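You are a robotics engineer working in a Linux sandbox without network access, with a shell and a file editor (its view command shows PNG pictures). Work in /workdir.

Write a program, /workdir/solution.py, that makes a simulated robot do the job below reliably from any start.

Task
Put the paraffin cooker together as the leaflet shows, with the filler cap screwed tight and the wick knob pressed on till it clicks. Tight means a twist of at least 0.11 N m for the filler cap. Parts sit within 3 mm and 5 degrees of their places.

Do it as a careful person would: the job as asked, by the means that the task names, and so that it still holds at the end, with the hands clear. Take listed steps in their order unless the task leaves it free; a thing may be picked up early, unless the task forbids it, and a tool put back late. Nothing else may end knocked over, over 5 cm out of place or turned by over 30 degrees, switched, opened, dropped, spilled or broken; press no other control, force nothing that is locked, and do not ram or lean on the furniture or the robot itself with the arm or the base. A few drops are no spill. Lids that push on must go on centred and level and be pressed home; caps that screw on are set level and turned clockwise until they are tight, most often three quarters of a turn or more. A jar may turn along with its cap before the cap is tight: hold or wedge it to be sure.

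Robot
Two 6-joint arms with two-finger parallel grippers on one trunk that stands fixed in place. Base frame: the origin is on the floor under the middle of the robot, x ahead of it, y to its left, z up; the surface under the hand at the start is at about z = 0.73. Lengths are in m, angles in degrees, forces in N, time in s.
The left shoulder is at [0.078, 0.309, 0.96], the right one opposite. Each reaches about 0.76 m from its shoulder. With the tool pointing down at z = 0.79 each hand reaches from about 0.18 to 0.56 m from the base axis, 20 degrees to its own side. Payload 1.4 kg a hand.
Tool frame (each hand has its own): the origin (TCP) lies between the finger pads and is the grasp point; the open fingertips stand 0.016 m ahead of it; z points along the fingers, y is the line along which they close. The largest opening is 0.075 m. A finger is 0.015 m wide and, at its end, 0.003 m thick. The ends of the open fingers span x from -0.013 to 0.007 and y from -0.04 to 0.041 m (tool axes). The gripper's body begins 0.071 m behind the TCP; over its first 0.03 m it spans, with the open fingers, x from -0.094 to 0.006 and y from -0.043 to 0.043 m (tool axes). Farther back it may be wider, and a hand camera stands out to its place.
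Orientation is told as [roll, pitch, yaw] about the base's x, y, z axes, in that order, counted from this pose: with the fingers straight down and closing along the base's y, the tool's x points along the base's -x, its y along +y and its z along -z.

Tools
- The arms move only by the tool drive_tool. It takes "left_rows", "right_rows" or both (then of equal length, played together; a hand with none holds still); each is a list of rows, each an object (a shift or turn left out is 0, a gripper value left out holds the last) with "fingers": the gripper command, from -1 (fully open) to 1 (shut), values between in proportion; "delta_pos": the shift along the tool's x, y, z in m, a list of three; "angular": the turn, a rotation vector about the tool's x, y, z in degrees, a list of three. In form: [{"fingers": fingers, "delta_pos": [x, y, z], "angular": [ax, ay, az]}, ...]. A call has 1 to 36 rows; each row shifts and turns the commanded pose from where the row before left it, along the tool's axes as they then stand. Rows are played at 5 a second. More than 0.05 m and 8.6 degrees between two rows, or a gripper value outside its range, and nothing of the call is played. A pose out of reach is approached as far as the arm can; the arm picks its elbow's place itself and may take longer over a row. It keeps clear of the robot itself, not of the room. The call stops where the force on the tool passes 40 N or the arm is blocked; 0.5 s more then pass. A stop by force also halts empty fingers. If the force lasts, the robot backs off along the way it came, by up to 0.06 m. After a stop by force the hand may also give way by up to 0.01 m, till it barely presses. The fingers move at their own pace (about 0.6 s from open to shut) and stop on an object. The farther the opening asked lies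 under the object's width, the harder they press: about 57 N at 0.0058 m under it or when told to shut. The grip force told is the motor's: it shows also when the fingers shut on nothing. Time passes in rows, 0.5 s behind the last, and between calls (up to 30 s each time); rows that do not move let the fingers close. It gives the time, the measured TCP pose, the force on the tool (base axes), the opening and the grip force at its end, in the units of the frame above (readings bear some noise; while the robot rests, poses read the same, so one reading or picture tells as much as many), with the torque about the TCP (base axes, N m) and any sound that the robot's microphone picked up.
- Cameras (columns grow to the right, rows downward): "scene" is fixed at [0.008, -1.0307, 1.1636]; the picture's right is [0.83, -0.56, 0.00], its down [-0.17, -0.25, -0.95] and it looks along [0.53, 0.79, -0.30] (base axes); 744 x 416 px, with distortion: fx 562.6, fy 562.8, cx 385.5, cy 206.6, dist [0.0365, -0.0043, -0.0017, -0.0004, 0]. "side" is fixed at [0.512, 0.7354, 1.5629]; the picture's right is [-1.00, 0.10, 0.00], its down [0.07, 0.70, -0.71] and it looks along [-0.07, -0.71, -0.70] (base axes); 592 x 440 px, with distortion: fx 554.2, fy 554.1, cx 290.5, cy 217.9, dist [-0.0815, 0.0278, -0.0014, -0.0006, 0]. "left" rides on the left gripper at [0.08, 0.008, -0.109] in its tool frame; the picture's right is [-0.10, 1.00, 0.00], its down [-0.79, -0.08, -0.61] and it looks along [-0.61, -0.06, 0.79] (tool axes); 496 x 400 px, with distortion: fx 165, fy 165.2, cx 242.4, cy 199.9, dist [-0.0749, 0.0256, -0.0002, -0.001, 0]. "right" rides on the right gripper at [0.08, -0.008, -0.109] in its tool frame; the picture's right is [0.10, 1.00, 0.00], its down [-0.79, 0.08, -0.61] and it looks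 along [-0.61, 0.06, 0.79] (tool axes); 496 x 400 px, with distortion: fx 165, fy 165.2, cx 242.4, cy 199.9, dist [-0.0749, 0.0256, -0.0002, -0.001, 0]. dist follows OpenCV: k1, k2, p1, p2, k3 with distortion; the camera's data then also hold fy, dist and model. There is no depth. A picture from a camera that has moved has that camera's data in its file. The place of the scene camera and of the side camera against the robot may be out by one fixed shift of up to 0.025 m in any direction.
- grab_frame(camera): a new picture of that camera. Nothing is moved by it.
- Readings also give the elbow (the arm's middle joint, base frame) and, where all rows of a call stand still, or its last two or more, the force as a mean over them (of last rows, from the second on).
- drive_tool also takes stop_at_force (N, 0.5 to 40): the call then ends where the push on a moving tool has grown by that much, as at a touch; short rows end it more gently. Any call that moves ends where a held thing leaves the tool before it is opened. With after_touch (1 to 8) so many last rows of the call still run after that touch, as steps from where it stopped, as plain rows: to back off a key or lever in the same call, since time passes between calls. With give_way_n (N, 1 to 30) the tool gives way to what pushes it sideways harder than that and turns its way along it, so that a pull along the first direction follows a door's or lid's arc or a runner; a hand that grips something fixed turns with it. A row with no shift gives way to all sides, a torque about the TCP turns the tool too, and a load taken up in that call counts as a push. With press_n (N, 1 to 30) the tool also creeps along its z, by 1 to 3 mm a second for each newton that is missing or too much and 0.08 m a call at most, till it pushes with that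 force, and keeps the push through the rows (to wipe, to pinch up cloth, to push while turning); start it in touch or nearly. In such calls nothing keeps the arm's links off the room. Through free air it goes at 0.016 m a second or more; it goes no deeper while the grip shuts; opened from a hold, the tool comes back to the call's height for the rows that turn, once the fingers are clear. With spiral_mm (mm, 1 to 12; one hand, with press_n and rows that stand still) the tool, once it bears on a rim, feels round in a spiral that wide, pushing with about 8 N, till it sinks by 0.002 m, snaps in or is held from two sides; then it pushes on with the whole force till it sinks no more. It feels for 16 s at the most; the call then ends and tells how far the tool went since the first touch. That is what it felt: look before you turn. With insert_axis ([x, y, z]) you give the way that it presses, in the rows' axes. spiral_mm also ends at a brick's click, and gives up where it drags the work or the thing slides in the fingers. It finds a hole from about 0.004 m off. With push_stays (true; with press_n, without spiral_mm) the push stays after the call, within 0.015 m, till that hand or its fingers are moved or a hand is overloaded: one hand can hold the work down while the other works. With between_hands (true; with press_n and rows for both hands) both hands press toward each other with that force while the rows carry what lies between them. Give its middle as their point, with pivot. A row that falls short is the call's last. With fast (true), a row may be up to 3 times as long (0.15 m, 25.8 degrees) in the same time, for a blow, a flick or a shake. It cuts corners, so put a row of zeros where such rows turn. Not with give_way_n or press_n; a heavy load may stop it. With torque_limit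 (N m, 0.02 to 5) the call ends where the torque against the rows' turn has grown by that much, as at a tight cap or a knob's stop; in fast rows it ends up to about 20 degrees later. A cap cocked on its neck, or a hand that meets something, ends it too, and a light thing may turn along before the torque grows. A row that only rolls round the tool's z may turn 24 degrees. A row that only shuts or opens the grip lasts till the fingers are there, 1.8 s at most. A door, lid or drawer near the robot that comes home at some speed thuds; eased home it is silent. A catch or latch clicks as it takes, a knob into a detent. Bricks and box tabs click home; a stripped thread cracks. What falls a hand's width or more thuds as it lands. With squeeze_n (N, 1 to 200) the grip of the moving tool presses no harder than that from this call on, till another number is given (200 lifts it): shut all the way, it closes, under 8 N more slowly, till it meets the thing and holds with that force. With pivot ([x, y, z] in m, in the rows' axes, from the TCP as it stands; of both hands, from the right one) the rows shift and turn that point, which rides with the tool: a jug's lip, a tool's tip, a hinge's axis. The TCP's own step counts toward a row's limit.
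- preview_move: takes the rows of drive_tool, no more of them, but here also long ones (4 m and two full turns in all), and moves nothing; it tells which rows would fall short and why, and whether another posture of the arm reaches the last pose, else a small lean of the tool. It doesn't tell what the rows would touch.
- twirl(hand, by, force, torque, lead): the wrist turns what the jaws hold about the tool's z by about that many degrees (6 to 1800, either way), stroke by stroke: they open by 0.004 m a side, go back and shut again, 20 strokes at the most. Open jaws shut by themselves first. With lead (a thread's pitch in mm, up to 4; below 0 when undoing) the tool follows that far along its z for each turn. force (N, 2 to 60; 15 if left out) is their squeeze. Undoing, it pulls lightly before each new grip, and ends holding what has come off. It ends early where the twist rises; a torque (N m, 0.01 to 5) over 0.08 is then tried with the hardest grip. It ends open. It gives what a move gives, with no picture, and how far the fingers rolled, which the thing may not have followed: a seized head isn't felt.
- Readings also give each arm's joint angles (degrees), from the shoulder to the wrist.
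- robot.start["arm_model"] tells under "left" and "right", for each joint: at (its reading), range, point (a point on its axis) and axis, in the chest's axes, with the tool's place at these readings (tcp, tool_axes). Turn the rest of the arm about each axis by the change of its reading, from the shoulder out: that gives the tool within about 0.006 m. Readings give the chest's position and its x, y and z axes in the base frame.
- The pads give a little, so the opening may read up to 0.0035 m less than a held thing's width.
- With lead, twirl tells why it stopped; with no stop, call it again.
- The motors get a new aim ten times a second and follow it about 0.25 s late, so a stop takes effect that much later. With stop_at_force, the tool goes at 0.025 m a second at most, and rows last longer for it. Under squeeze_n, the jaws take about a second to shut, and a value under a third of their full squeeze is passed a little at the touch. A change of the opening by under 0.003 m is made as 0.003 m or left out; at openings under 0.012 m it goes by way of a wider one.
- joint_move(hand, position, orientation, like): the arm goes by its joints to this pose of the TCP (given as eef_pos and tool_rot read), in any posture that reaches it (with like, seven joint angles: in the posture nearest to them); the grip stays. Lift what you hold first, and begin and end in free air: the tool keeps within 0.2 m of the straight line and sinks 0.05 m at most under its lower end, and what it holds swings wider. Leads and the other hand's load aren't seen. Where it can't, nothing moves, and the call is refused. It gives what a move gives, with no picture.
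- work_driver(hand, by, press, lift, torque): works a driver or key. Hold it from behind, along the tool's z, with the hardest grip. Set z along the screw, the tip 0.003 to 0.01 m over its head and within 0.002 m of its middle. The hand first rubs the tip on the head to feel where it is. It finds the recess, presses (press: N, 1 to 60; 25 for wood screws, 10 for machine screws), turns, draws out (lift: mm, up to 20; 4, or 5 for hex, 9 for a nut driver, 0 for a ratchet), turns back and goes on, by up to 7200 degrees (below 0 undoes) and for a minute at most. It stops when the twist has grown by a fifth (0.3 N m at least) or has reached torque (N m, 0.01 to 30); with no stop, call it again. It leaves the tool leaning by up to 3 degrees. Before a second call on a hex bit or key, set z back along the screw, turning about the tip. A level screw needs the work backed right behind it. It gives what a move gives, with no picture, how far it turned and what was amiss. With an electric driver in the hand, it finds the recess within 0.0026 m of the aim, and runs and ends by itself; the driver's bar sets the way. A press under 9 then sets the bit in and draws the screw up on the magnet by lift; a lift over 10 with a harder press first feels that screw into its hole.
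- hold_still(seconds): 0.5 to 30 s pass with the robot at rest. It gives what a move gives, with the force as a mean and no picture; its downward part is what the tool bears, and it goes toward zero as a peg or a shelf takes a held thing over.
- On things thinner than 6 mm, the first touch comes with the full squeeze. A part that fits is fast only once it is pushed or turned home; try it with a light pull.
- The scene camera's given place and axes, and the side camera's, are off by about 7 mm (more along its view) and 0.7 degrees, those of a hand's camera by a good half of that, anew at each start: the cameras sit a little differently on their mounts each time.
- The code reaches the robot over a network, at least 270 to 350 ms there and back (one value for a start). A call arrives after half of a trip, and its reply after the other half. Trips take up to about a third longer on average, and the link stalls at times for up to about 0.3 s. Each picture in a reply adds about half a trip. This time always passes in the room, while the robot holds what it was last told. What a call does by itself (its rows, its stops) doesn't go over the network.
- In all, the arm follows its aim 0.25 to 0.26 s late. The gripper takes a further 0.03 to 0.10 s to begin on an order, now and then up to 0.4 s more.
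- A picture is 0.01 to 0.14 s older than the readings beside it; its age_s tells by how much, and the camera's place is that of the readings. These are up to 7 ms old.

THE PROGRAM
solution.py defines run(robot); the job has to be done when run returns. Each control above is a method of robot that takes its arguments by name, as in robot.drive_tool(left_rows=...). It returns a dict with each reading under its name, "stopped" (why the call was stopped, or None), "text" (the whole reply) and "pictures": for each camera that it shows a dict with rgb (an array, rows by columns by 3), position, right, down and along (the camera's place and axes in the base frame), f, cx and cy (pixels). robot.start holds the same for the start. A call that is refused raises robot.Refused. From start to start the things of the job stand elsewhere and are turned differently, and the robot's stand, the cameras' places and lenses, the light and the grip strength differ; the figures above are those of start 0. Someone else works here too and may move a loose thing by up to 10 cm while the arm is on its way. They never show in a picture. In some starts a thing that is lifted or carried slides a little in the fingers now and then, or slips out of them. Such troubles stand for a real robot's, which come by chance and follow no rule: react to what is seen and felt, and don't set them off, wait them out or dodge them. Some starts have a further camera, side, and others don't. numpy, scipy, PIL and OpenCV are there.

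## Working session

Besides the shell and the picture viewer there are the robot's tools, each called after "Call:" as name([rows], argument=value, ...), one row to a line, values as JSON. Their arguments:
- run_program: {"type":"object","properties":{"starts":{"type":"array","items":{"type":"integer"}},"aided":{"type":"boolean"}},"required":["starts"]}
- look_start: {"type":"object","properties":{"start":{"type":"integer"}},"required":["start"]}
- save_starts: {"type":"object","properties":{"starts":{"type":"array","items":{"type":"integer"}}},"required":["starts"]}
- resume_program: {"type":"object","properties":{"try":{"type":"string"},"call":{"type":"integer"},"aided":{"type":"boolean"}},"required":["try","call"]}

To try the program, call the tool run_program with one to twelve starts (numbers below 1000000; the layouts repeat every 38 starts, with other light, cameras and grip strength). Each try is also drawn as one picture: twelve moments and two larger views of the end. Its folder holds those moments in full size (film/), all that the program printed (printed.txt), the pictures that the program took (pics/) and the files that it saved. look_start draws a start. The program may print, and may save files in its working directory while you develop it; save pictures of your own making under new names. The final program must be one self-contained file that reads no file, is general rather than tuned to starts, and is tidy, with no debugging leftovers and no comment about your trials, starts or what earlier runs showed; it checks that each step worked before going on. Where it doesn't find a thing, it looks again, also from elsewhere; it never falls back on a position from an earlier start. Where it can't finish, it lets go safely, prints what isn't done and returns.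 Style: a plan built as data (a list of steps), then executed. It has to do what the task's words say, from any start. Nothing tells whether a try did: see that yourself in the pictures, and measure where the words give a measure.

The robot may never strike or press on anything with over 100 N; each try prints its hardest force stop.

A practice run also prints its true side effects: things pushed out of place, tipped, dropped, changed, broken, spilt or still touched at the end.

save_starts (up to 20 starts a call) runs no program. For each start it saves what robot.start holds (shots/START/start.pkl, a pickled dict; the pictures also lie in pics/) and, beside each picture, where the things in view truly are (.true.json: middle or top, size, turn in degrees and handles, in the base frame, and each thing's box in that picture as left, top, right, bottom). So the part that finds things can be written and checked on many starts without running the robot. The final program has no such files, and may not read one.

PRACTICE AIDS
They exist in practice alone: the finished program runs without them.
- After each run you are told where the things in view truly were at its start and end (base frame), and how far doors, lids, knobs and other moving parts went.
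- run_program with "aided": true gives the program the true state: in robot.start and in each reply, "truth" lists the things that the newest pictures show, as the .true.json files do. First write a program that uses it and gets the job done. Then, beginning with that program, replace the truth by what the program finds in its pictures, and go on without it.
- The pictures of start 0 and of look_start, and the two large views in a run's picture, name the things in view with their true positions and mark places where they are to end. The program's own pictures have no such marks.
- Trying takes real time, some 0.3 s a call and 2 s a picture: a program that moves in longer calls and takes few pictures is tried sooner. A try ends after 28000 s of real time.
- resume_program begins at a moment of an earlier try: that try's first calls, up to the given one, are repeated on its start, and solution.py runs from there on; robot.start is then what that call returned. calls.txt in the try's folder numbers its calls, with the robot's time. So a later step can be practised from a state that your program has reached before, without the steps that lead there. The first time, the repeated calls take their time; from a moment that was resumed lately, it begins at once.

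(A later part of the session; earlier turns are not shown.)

```bash
cd /workdir; ls runs runs/003_start0 runs/003_start0/*/; grep -v -e '^left_' -e '^chest' runs/003_start0/printed.txt | cut -c1-420 | head -120; cat runs/003_start0/calls.txt | cut -c1-200
```

```text
runs:
003_start0

runs/003_start0:
calls.txt
film
film.png
pics
printed.txt
solution.py

runs/003_start0/film/:
00_0s.png
01_0s.png
02_5s.png
03_5s.png
04_5s.png
05_10s.png
06_10s.png
07_15s.png
08_15s.png
09_15s.png
10_17s.png
11_17s.png

runs/003_start0/pics/:
000_left.json
000_left.png
000_right.json
000_right.png
000_scene.json
000_scene.png
000_side.json
000_side.png
007_right.json
007_right.png
010_right.json
010_right.png
014_right.json
014_right.png
017_right.json
017_right.png
020_right.json
020_right.png
['Refused', 'start']
dict_keys(['stopped', 'text', 'time', 'left_eef_pos', 'left_tool_rot', 'left_ft_force', 'left_moment', 'left_opening', 'left_grasp_force', 'left_joint angles', 'left_elbow', 'right_eef_pos', 'right_tool_rot', 'right_ft_force', 'right_moment', 'right_opening', 'right_grasp_force', 'right_joint angles', 'right_elbow', 'chest position', 'chest axes', 'truth', 'pictures', 'arm_model'])
PREVIEW right hand would fall short: row 4 (row 4: joint 4 at its end (1 is at the shoulder); short by 0.017 m and 0.0 degrees; no clear posture reaches the last pose from here; it does with the tool turned by [15.0, 0.0, 0.0] degrees about the base axes)
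GO [ 0.45 -0.1   0.95] [0, 0, 0] 2.1784324645996094 ['stopped', 'text', 'time', 'left_eef_pos', 'left_tool_rot', 'left_ft_force', 'left_moment', 'left_opening', 'left_grasp_force', 'left_joint angles', 'left_elbow', 'right_eef_pos', 'right_tool_rot', 'right_ft_force', 'right_moment', 'right_opening', 'right_grasp_force', 'right_joint angles', 'right_elbow', 'right hand out of reach, approached as far as the arm can',
time: 1.9
right_eef_pos: [0.4341, -0.1045, 0.9518]
right_tool_rot: [0.3, -0.4, 0.0]
right_ft_force: [1.3, 0.1, -0.3]
right_moment: [0.02, -0.02, 0.0]
right_opening: 0.075
right_grasp_force: 0.0
right_joint angles: [25.0, 46.9, 0.0, 45.0, 87.6, 89.8, 25.0]
right_elbow: [0.2529, -0.2103, 1.14]
right hand out of reach, approached as far as the arm can: row 4 (row 4: joint 4 at its end (1 is at the shoulder); short by 0.017 m and 0.0 degrees)
right joints allow a turn about the tool's z of: [90.0, -10.0]
zero 2.9 [0.4341, -0.1045, 0.9516] [0.3, -0.3, 0.0]
zero 4.0 [0.4341, -0.1045, 0.9516] [0.4, -0.3, 0.0]
zero 5.1 [0.4341, -0.1045, 0.9516] [0.4, -0.3, 0.0]
2.4262945652008057 taken dict_keys(['stopped', 'text', 'taken', 'truth', 'pictures'])
PREVIEW every row is in reach
GO [ 0.5   -0.084  0.87 ] [0, 0, 0] 2.2235140800476074 ['stopped', 'text', 'time', 'left_eef_pos', 'left_tool_rot', 'left_ft_force', 'left_moment', 'left_opening', 'left_grasp_force', 'left_joint angles', 'left_elbow', 'right_eef_pos', 'right_tool_rot', 'right_ft_force', 'right_moment', 'right_opening', 'right_grasp_force', 'right_joint angles', 'right_elbow', "right joints allow a turn about the tool's z of", 'chest
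time: 7.4
right_eef_pos: [0.4839, -0.0889, 0.8734]
right_tool_rot: [0.4, -0.5, 0.0]
right_ft_force: [-0.5, -0.6, 1.2]
right_moment: [-0.02, -0.01, -0.04]
right_opening: 0.075
right_grasp_force: 0.0
right_joint angles: [24.2, 67.7, 0.0, 23.7, 88.0, 89.8, 24.2]
right_elbow: [0.3011, -0.191, 1.06]
right joints allow a turn about the tool's z of: [90.0, 0.0]
PREVIEW every row is in reach
GO [ 0.47  -0.084  0.85 ] [0, -30, 0] 2.6878066062927246 ['stopped', 'text', 'time', 'left_eef_pos', 'left_tool_rot', 'left_ft_force', 'left_moment', 'left_opening', 'left_grasp_force', 'left_joint angles', 'left_elbow', 'right_eef_pos', 'right_tool_rot', 'right_ft_force', 'right_moment', 'right_opening', 'right_grasp_force', 'right_joint angles', 'right_elbow', "right joints allow a turn about the tool's z of", 'che
time: 10.1
right_eef_pos: [0.4544, -0.0883, 0.8502]
right_tool_rot: [0.3, -30.0, -0.1]
right_ft_force: [1.5, 1.0, 0.3]
right_moment: [0.02, 0.01, 0.03]
right_opening: 0.075
right_grasp_force: 0.1
right_joint angles: [31.1, 28.9, 0.0, 100.4, 24.3, 104.7, 27.6]
right_elbow: [0.1861, -0.2241, 1.191]
right joints allow a turn about the tool's z of: [90.0, -150.0]
PREVIEW right hand would fall short: row 5 (row 5: the arm can't take that pose from this posture; short by 0.01 m and 0.0 degrees; no clear posture reaches the last pose from here; it does with the tool turned by [9.0, -11.0, 5.0] degrees about the base axes)
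GO [ 0.62  -0.084  0.93 ] [0, -30, 0] 2.7224597930908203 ['stopped', 'text', 'time', 'left_eef_pos', 'left_tool_rot', 'left_ft_force', 'left_moment', 'left_opening', 'left_grasp_force', 'left_joint angles', 'left_elbow', 'right_eef_pos', 'right_tool_rot', 'right_ft_force', 'right_moment', 'right_opening', 'right_grasp_force', 'right_joint angles', 'right_elbow', 'right hand out of reach, approached as far as the arm 
time: 12.9
right_eef_pos: [0.5941, -0.0902, 0.9279]
right_tool_rot: [0.4, -30.3, -0.4]
right_ft_force: [0.1, 0.1, 0.4]
right_moment: [-0.05, -0.02, 0.0]
right_opening: 0.075
right_grasp_force: 0.0
right_joint angles: [23.2, 65.8, 0.0, 16.9, 69.0, 101.3, 20.6]
right_elbow: [0.3001, -0.197, 1.0679]
right hand out of reach, approached as far as the arm can: row 5 (row 5: the arm can't take that pose from this posture; short by 0.011 m and 0.0 degrees)
right joints allow a turn about the tool's z of: [100.0, 0.0]
PREVIEW right hand would fall short: row 1, 2 (row 1: the arm can't take that pose from this posture; short by 0.034 m and 0.0 degrees; no clear posture reaches the last pose from here; it does with the tool turned by [18.0, -21.0, 11.0] degrees about the base axes)
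GO [ 0.69  -0.084  0.93 ] [0, -30, 0] 1.973722219467163 ['stopped', 'text', 'time', 'left_eef_pos', 'left_tool_rot', 'left_ft_force', 'left_moment', 'left_opening', 'left_grasp_force', 'left_joint angles', 'left_elbow', 'right_eef_pos', 'right_tool_rot', 'right_ft_force', 'right_moment', 'right_opening', 'right_grasp_force', 'right_joint angles', 'right_elbow', 'right hand out of reach, approached as far as the arm c
time: 14.8
right_eef_pos: [0.5933, -0.0905, 0.9265]
right_tool_rot: [0.2, -30.0, -0.3]
right_ft_force: [0.9, 0.4, 0.3]
right_moment: [0.01, 0.02, -0.01]
right_opening: 0.075
right_grasp_force: 0.1
right_joint angles: [23.2, 65.7, 0.0, 17.3, 69.0, 101.3, 20.6]
right_elbow: [0.3001, -0.197, 1.0679]
right hand out of reach, approached as far as the arm can: row 1 (row 1: the arm can't take that pose from this posture; short by 0.034 m and 0.0 degrees)
right joints allow a turn about the tool's z of: [100.0, 0.0]
time: 17.2
right_eef_pos: [0.5933, -0.0906, 0.9263]
right_tool_rot: [0.2, -30.0, -0.3]
right_ft_force: [-0.3, 0.4, -0.1]
right_mean force: [0.41, 0.27, 0.25]
right_moment: [-0.01, 0.03, -0.01]
right_opening: 0.075
right_grasp_force: 0.1
right_joint angles: [23.2, 65.8, 0.0, 17.3, 69.0, 101.3, 20.6]
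right_elbow: [0.3001, -0.197, 1.0679]
[{'name': 'cooker tank', 'centre': [0.512, -0.084, 0.773], 'size': [0.196, 0.196, 0.086], 'yaw': -92.0, 'tilt': 0, 'foot_top_z': [0.73, 0.816]}, {'name': 'wick carrier', 'centre': [0.429, 0.08, 0.749], 'size': [0.045, 0.045, 0.038], 'yaw': 94.0, 'tilt': 0, 'foot_top_z': [0.73, 0.768]}, {'name': 'inner flame tube', 'centre': [0.428, -0.343, 0.772], 'size': [0.036, 0.036, 0.085], 'yaw': -24.0, 'tilt': 0, 'foot_top_z': 
1 0.2 s preview_move
2 1.9 s drive_tool
3 2.9 s drive_tool
4 4.0 s drive_tool
5 5.1 s drive_tool
6 5.4 s grab_frame
7 5.9 s preview_move
8 7.4 s drive_tool
9 7.8 s grab_frame
10 8.3 s preview_move
11 10.1 s drive_tool
12 10.5 s grab_frame
13 11.0 s preview_move
14 12.9 s drive_tool
15 13.2 s grab_frame
16 13.8 s preview_move
17 14.8 s drive_tool
18 15.2 s grab_frame
19 17.2 s hold_still
```

```bash
cd /workdir; cat > mont.py <<'E'
import sys,cv2,numpy as np
# usage: mont.py out cols scale [crop x0,y0,x1,y1|-] [rot] files...
out,cols,sc,crop=sys.argv[1],int(sys.argv[2]),float(sys.argv[3]),sys.argv[4]
fs=sys.argv[5:]
ims=[]
for f in fs:
    im=cv2.imread(f)
    if crop not in('-','r'):
        x0,y0,x1,y1=map(int,crop.split(','));im=im[y0:y1,x0:x1]
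    if crop=='r': im=im[::-1,::-1].copy()
    im=cv2.resize(im,None,fx=sc,fy=sc,interpolation=cv2.INTER_CUBIC if sc>1 else cv2.INTER_AREA)
    cv2.putText(im,'/'.join(f.split('/')[-3:]).replace('/pics','').replace('.png',''),(3,12),0,0.42,(0,255,255),1)
    ims.append(im)
H=max(i.shape[0] for i in ims);W=max(i.shape[1] for i in ims)
rows=(len(ims)+cols-1)//cols
M=np.zeros((rows*H,cols*W,3),np.uint8)
for k,i in enumerate(ims): M[k//cols*H:k//cols*H+i.shape[0],k%cols*W:k%cols*W+i.shape[1]]=i
cv2.imwrite(out,M)
E
python3 mont.py v/a.png 2 1.6 r runs/003_start0/pics/0{07,10,14,17}_right.png
```

```text
(no output)
```

View /workdir/v/a.png

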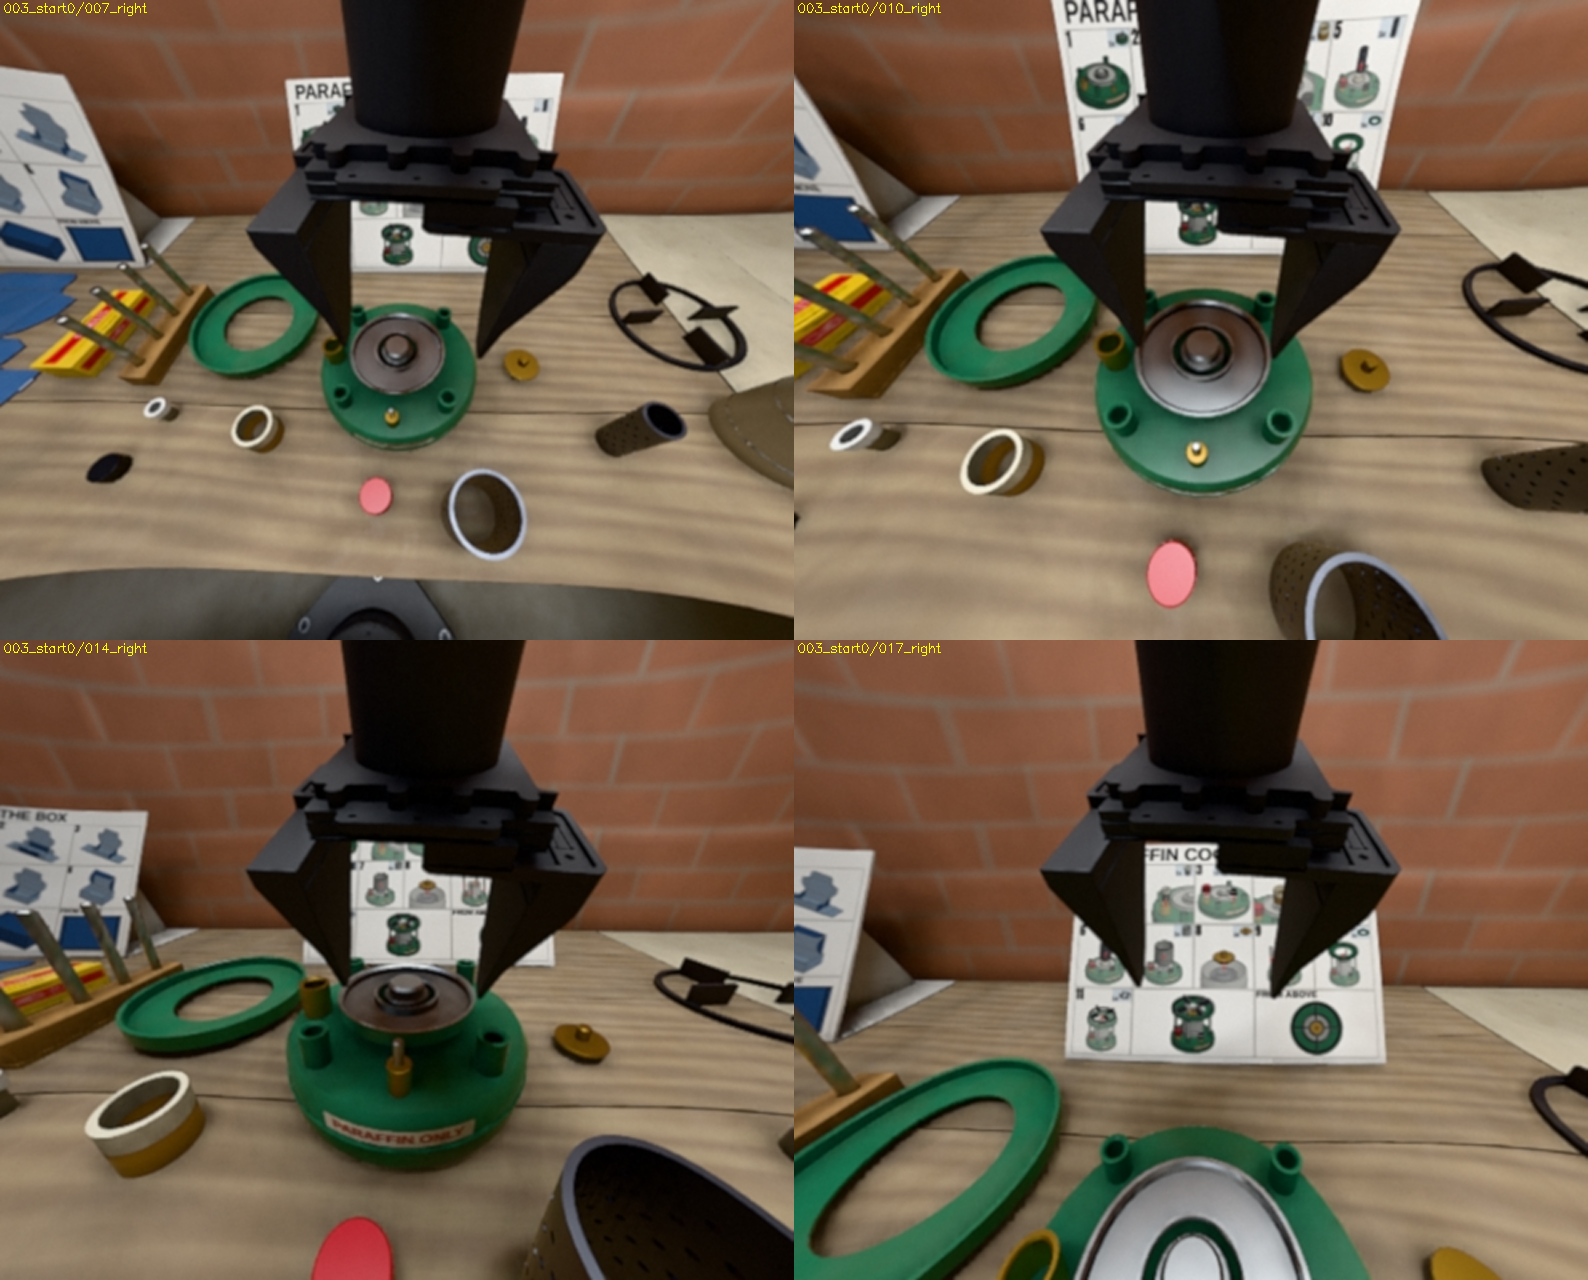

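```bash
cd /workdir; python3 mont.py v/a.png 4 0.8 - $(for s in 1 2 4 6 9 13 14 22 23 27 34 36; do echo shots/$s/pics/000_side.png; done); python3 mont.py v/b.png 4 0.9 r $(for s in 1 2 4 6 9 13 14 22 23 27 34 36; do echo shots/$s/pics/000_right.png; done)
```

```text
(no output)
```

View /workdir/v/a.png

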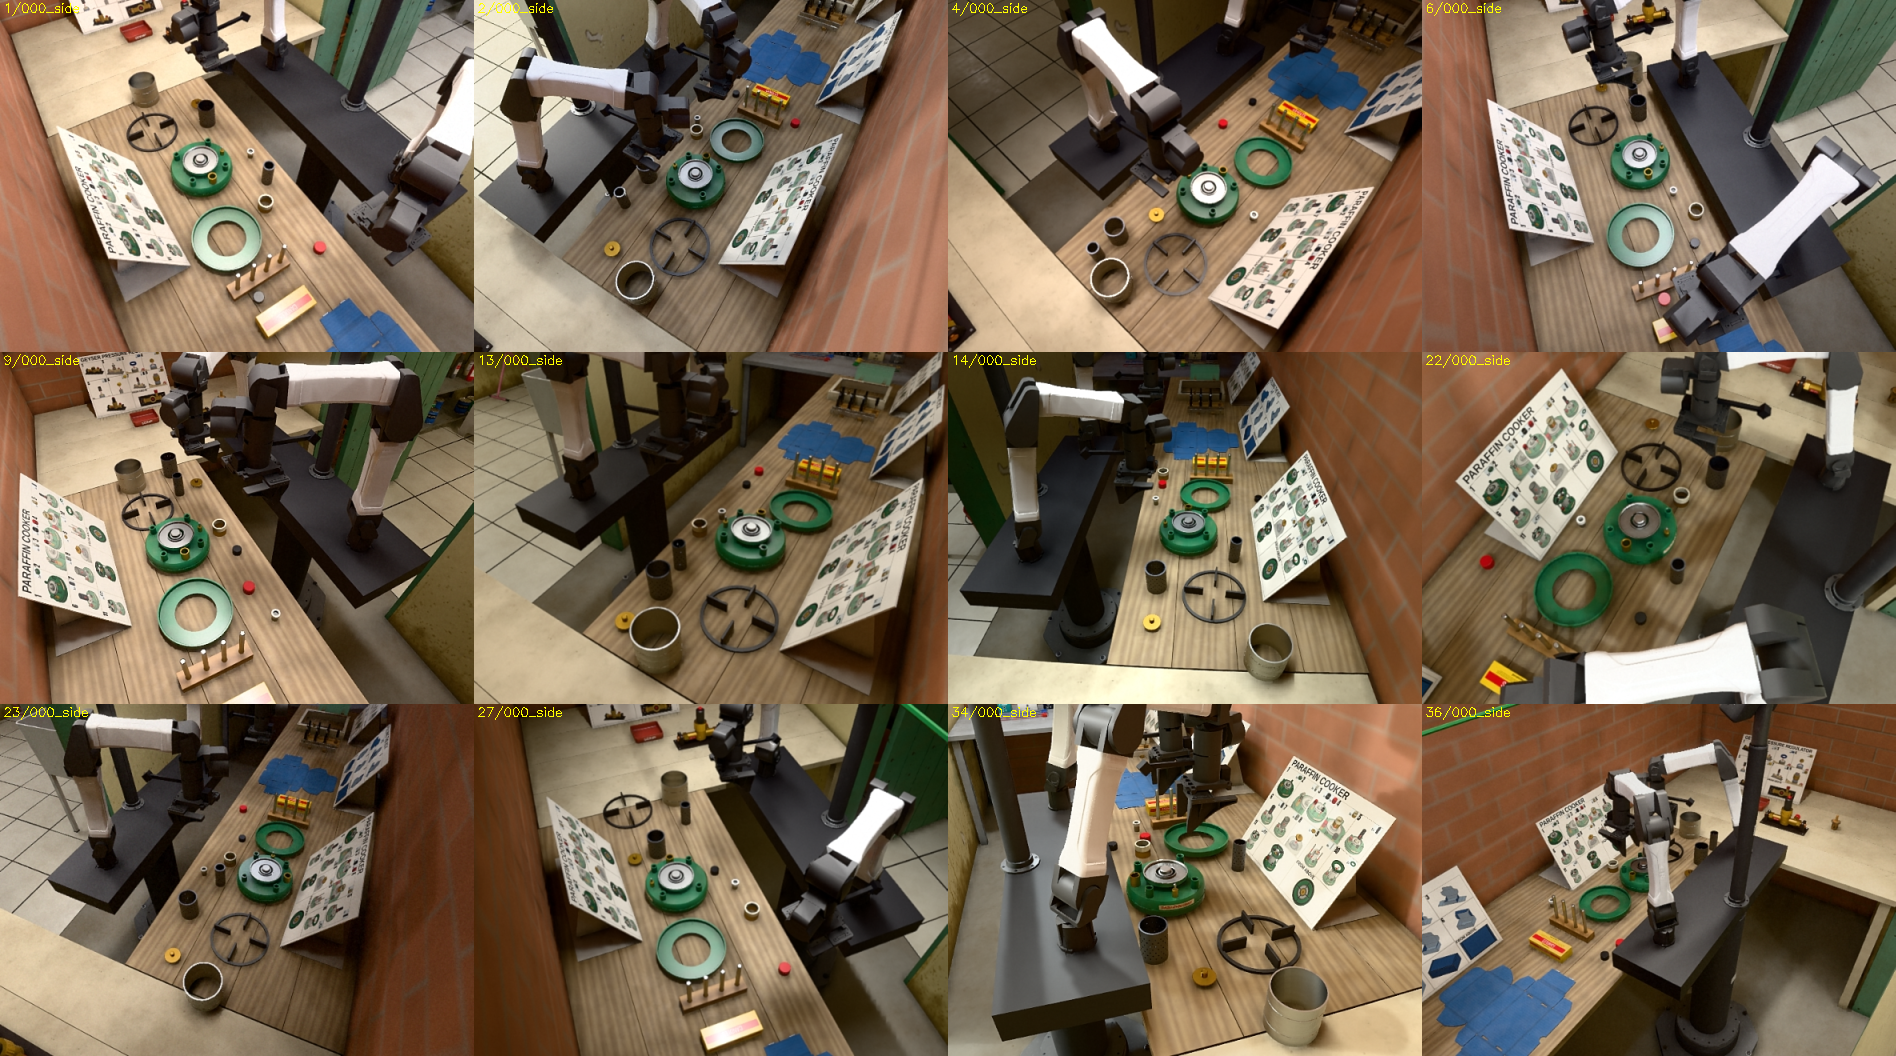

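View /workdir/v/b.png

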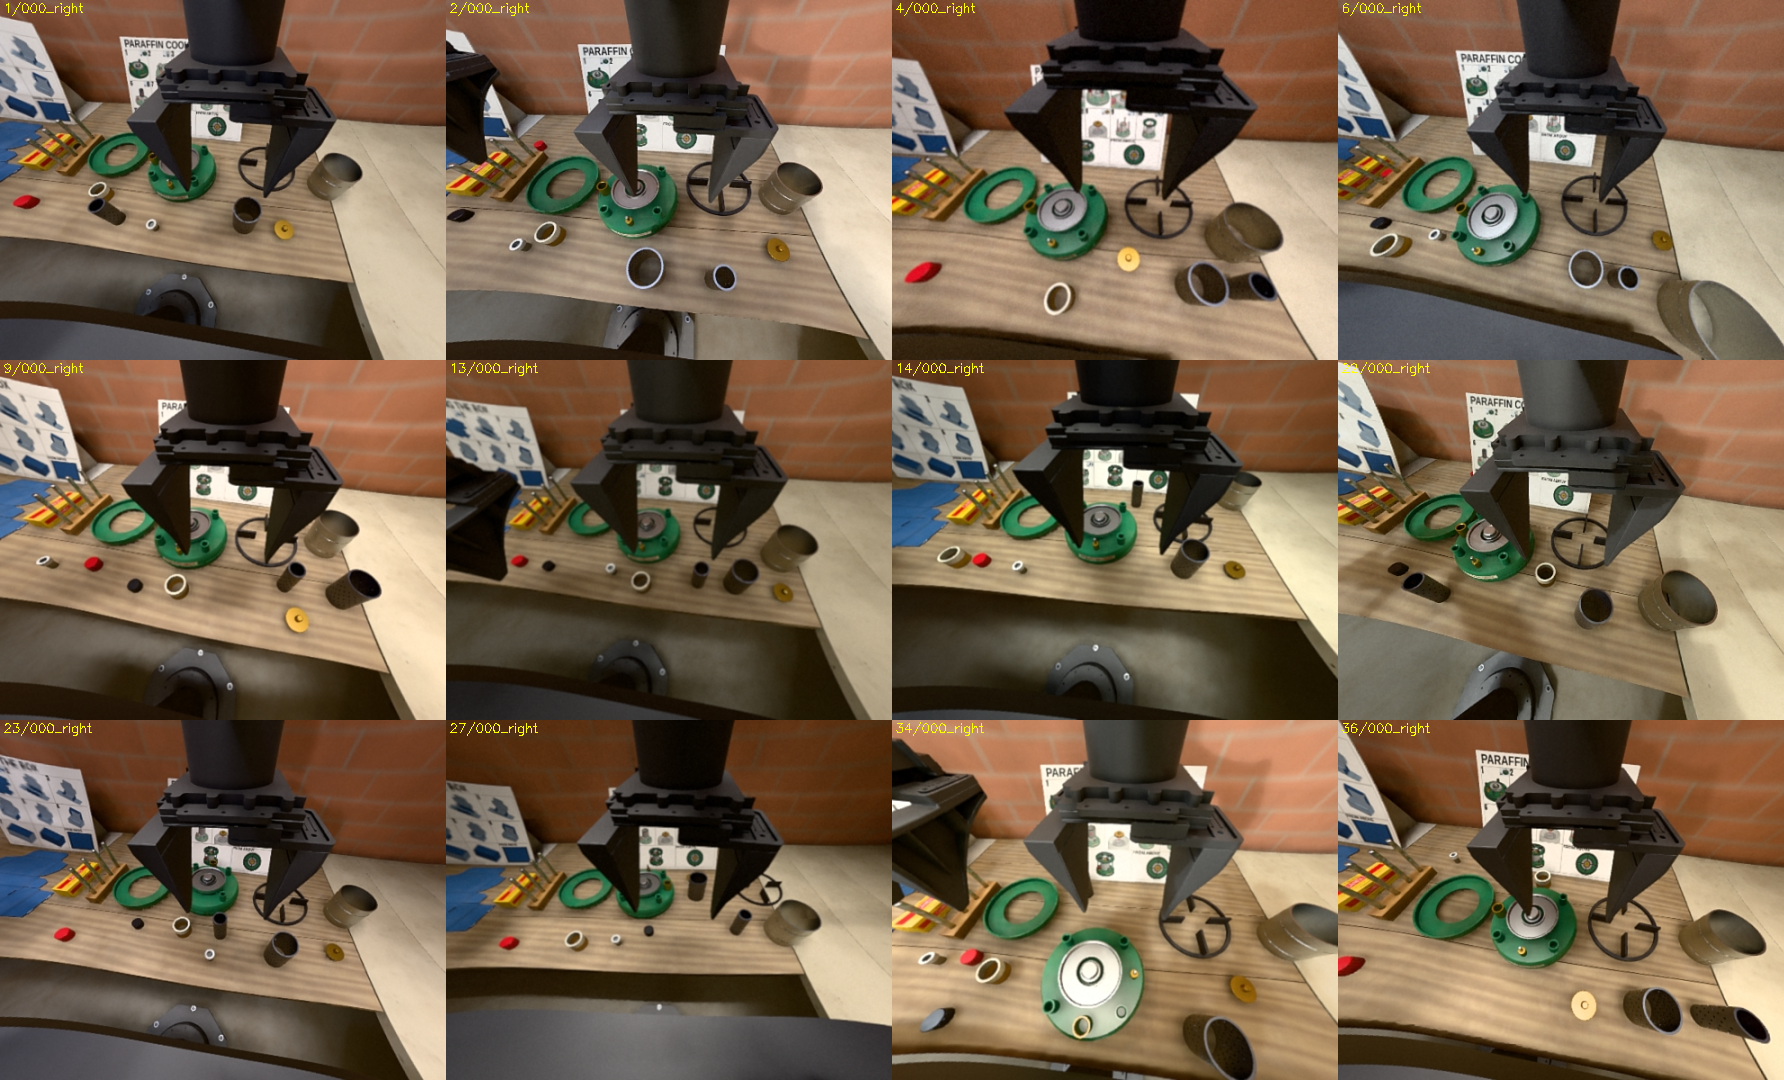

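```bash
mkdir -p /workdir/src && cd /workdir && cat > src/kin0.py <<'E'
import numpy as np, cv2, time, pickle
from scipy.spatial.transform import Rotation as Rot
D=np.pi/180
R0=np.diag([-1.,1,-1])
SG={'left':-1,'right':1}
def Rx(a): c,s=np.cos(a),np.sin(a); return np.array([[1,0,0],[0,c,-s],[0,s,c]])
def Ry(a): c,s=np.cos(a),np.sin(a); return np.array([[c,0,s],[0,1,0],[-s,0,c]])
def Rz(a): c,s=np.cos(a),np.sin(a); return np.array([[c,-s,0],[s,c,0],[0,0,1]])
def rpy(a): return Rz(a[2]*D)@Ry(a[1]*D)@Rx(a[0]*D)@R0
def rv(R): return Rot.from_matrix(R).as_rotvec()
def vr(v): return cv2.Rodrigues(np.asarray(v,float))[0]
L1,L2,L3,L4,BEND=0.264,0.2523,0.074,0.1664,13.76*D
def fk(h,q):
    az,a,e,w,b,c=q
    A=Rz(az);p=np.array([0.06,-SG[h]*0.3,0.96])+A@[0.02,0,0]
    pts=[p]
    for ang,l in((a,L1),(a+e-BEND,L2),(a+e+w,L3)):
        p=p+l*A@[np.sin(ang),0,np.cos(ang)];pts.append(p)
    R=A@Ry(a+e+w-np.pi)@Rx(b)@R0@Rz(c)
    return p+L4*R[:,2],R,pts
def ik(h,p,R):
    W=p-L4*R[:,2]-[0.06,-SG[h]*0.3,0.96]
    az=np.arctan2(W[1],W[0]);Rl=Rz(az).T@R
    b=np.arcsin(np.clip(Rl[1,2],-1,1));s=np.arctan2(Rl[0,2],Rl[2,2])%(2*np.pi)
    M=(Ry(s-np.pi)@Rx(b)@R0).T@Rl;c=np.arctan2(M[1,0],M[0,0])
    r=np.hypot(W[0],W[1])-0.02-L3*np.sin(s);z=W[2]-L3*np.cos(s)
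    k=(r*r+z*z-L1*L1-L2*L2)/(2*L1*L2)
    if abs(k)>1: return None
    g=np.arccos(k);a=np.arctan2(r,z)-np.arctan2(L2*np.sin(g),L1+L2*np.cos(g));e=g+BEND
    return np.array([az,a,e,s-a-e,b,c])
LO=np.array([-140,-80,24,-85,-80,-114])*D;HI=np.array([140,112,170,85,80,114])*D
def ok(q): return q is not None and np.all(q>=LO) and np.all(q<=HI)
def jq(h,j):
    s=SG[h];return np.array([s*j[0],j[1],j[3],j[4],-s*(j[5]-90),s*j[6]])*D
class Dev:
    def __init__(s,robot):
        s.r=robot;s.last=robot.start;s.log=[]
        s.cmd={h:s.pose(h) for h in SG}
    def pose(s,h): return np.array(s.last[h+'_eef_pos']),rpy(s.last[h+'_tool_rot'])
    def rows(s,h,path):
        p,R=s.cmd[h];out=[]
        for p1,R1 in path:
            out.append(dict(delta_pos=(R.T@(p1-p)).tolist(),angular=(rv(R.T@R1)/D).tolist()));p,R=p1,R1
        return out
    def drive(s,h,path,fingers=None,**kw):
        while path:
            part,path=path[:36],path[36:]
            rows=s.rows(h,part)
            if fingers is not None: rows[0]['fingers']=fingers
            r=s.r.drive_tool(**{h+'_rows':rows},**kw);s.last=r;s.cmd[h]=part[-1]
            if r['stopped'] or 'out of reach' in r['text']:
                print('STOP',r['stopped'],[l for l in r['text'].split('\n') if 'reach' in l]);s.cmd[h]=s.pose(h);break
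        return r
    def line(s,h,p1,R1=None,step=0.03,ang=7,**kw):
        p,R=s.cmd[h];R1=R if R1 is None else R1;p1=np.array(p1,float);w=rv(R.T@R1)
        n=int(max(1,np.ceil(np.linalg.norm(p1-p)/step),np.ceil(np.linalg.norm(w)/D/ang)))
        return s.drive(h,[(p+(p1-p)*t,R@vr(w*t)) for t in np.arange(1,n+1)/n],**kw)
    def swing(s,h,p1,R1,**kw):
        q0=ik(h,*s.cmd[h]);q1=ik(h,np.array(p1,float),R1)
        if q0 is None: q0=jq(h,s.last[h+'_joint angles'])
        assert q1 is not None
        n=1
        while True:
            P=[s.cmd[h]]+[fk(h,q0+(q1-q0)*t)[:2] for t in np.arange(1,n+1)/n]
            if all(np.linalg.norm(a[0]-b[0])<0.04 and np.linalg.norm(rv(a[1].T@b[1]))<8*D for a,b in zip(P,P[1:])): break
            n+=1
        return s.drive(h,P[1:],**kw)
    def snap(s,h,tag=''):
        r=s.r.grab_frame(camera=h);pic=r['pictures'][h]
        s.log.append(dict(cam=h,tag=tag,pic=pic,truth=r.get('truth'),read={k:v for k,v in s.last.items() if k not in('pictures','truth')},cmd=s.cmd.get(h)))
        return pic
    def save(s): pickle.dump(s.log,open('log.pkl','wb'))
    def show(s,h,t=''):
        r=s.last;p,R=s.pose(h)
        print(t,'t',r['time'],'pos',r[h+'_eef_pos'],'rot',r[h+'_tool_rot'],'lag',np.round((p-s.cmd[h][0])*1e3,1),np.round(rv(R@s.cmd[h][1].T)/D,1),'F',r[h+'_ft_force'],'M',r[h+'_moment'],'open',r[h+'_opening'],r[h+'_grasp_force'])
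E
cat > src/t_cal.py <<'E'
def run(robot):
    d=Dev(robot);T={t['name']:t for t in robot.start['truth']}
    c=np.array(T['cooker tank']['centre'])
    rng=np.random.default_rng(int(c[0]*1000))
    for h in('right','left'):
        o='left' if h=='right' else 'right'
        d.swing(o,[0.28,-SG[o]*0.46,1.0],rpy([0,-15,0]))
        P=[]
        while len(P)<16:
            R=Rz(rng.uniform(-110,110)*D)@rpy([rng.uniform(-15,15),rng.uniform(-45,10),0])
            dist=rng.uniform(0.17,0.3)
            ray=R@(Ry(-rng.uniform(5,28)*D)@Rx(rng.uniform(-20,20)*D)@[0,0,1.])
            cam=c-ray*dist;p=cam-R@[0.08,0,-0.109]
            q=ik(h,p,R)
            if ok(q) and p[2]>0.87 and cam[2]>0.9 and p[0]<c[0]+0.07: P.append((q[5],p,R))
        P.sort(key=lambda a:a[0])
        for _,p,R in P:
            d.swing(h,p,R);d.show(h);d.snap(h,'cal')
        d.swing(h,[0.3,-SG[h]*0.3,1.0],rpy([0,-15,0]))
    for f in(-1,-0.5,0,0.5,0.7,1):
        d.line('right',d.cmd['right'][0],fingers=f);d.show('right',f);d.snap('right','open')
    d.line('right',d.cmd['right'][0],fingers=-1)
    d.swing('left',[0.28,0.46,1.0],rpy([0,-15,0]))
    if 'cooker leaflet' in T:
        L=np.array(T['cooker leaflet']['centre'])
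        for dy,dx,z in((-0.11,-0.05,1.0),(0,-0.05,1.0),(0.11,-0.05,1.0),(0.1,-0.08,0.93),(-0.1,-0.08,0.93)):
            d.swing('right',[L[0]+dx,L[1]+dy,z],rpy([0,-60,0]));d.snap('right','leaf')
    d.save()
E
cat src/kin0.py src/t_cal.py > solution.py
python3 -c "
import sys;sys.path.insert(0,'src')
from kin0 import *
for s in range(6):
    st=pickle.load(open(f'shots/{s}/start.pkl','rb'))
    for h in SG:
        q=jq(h,st['arm_model'][h]['at']);p,R,_=fk(h,q)
        print(np.round((p-st[h+'_eef_pos'])*1e3,2),np.round(rv(R@rpy(st[h+'_tool_rot']).T)/D,2),np.round((ik(h,p,R)-q)/D,3), end=' ')
        c=st['pictures'][h];R=rpy(st[h+'_tool_rot']);print(np.round(R.T@(c['position']-st[h+'_eef_pos']),4),np.round(R.T@c['along'],3),c['f'],c['cx'],c['cy'],c['rgb'].shape)
"
```

```text
[ 4.417e+01 -2.000e-02 -7.000e-02] [-0.01 -0.   -0.06] [ 0.  0.  0. -0.  0.  0.] [ 0.0799  0.0075 -0.1089] [-0.608 -0.06   0.792] 165.0 242.4 199.9 (400, 496, 3)
[ 4.403e+01  4.000e-02 -1.300e-01] [ 0.04 -0.02  0.02] [ 0. -0.  0. -0.  0. -0.] [ 0.0804 -0.0095 -0.1101] [-0.608  0.061  0.792] 165.0 242.4 199.9 (400, 496, 3)
[ 4.404e+01 -2.000e-02 -2.200e-01] [-0.04 -0.01 -0.04] [ 0.  0. -0.  0. -0.  0.] [ 0.0804  0.0083 -0.1089] [-0.61  -0.061  0.79 ] 165.0 242.4 199.9 (400, 496, 3)
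[44.1   0.06 -0.06] [-0.02  0.03 -0.01] [ 0. -0.  0.  0.  0.  0.] [ 0.0792 -0.0062 -0.1103] [-0.61   0.059  0.79 ] 165.0 242.4 199.9 (400, 496, 3)
[44.13 -0.13 -0.25] [ 0.04 -0.05  0.04] [ 0. -0.  0. -0.  0.  0.] [ 0.0801  0.0082 -0.109 ] [-0.609 -0.059  0.791] 165.0 242.4 199.9 (400, 496, 3)
[44.12  0.06  0.  ] [ 0.    0.03 -0.01] [ 0. -0.  0.  0. -0. -0.] [ 0.0792 -0.007  -0.1101] [-0.608  0.06   0.792] 165.0 242.4 199.9 (400, 496, 3)
[43.99  0.41 -0.09] [0.01 0.02 0.01] [-0. -0.  0.  0.  0. -0.] [ 0.0805  0.0077 -0.1089] [-0.609 -0.059  0.791] 165.0 242.4 199.9 (400, 496, 3)
[ 4.4e+01 -7.0e-02 -4.0e-02] [-0.02  0.01 -0.02] [ 0. -0.  0. -0. -0.  0.] [ 0.0813 -0.0072 -0.1101] [-0.609  0.059  0.791] 165.0 242.4 199.9 (400, 496, 3)
[44.03  0.26 -0.1 ] [-0.04 -0.    0.  ] [ 0. -0.  0.  0.  0.  0.] [ 0.0803  0.0085 -0.1089] [-0.609 -0.06   0.791] 165.0 242.4 199.9 (400, 496, 3)
[44.21  0.13 -0.18] [-0.02  0.03 -0.04] [ 0. -0. -0.  0.  0.  0.] [ 0.0793 -0.0064 -0.1102] [-0.608  0.06   0.791] 165.0 242.4 199.9 (400, 496, 3)
[44.08 -0.08 -0.59] [-0.05  0.02  0.05] [ 0.  0.  0. -0.  0.  0.] [ 0.0804  0.0081 -0.1087] [-0.609 -0.061  0.791] 165.0 242.4 199.9 (400, 496, 3)
[ 4.387e+01  4.000e-02 -6.000e-02] [-0.   -0.01 -0.04] [ 0.  0.  0. -0. -0.  0.] [ 0.0795 -0.0064 -0.1098] [-0.61   0.058  0.791] 165.0 242.4 199.9 (400, 496, 3)
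```

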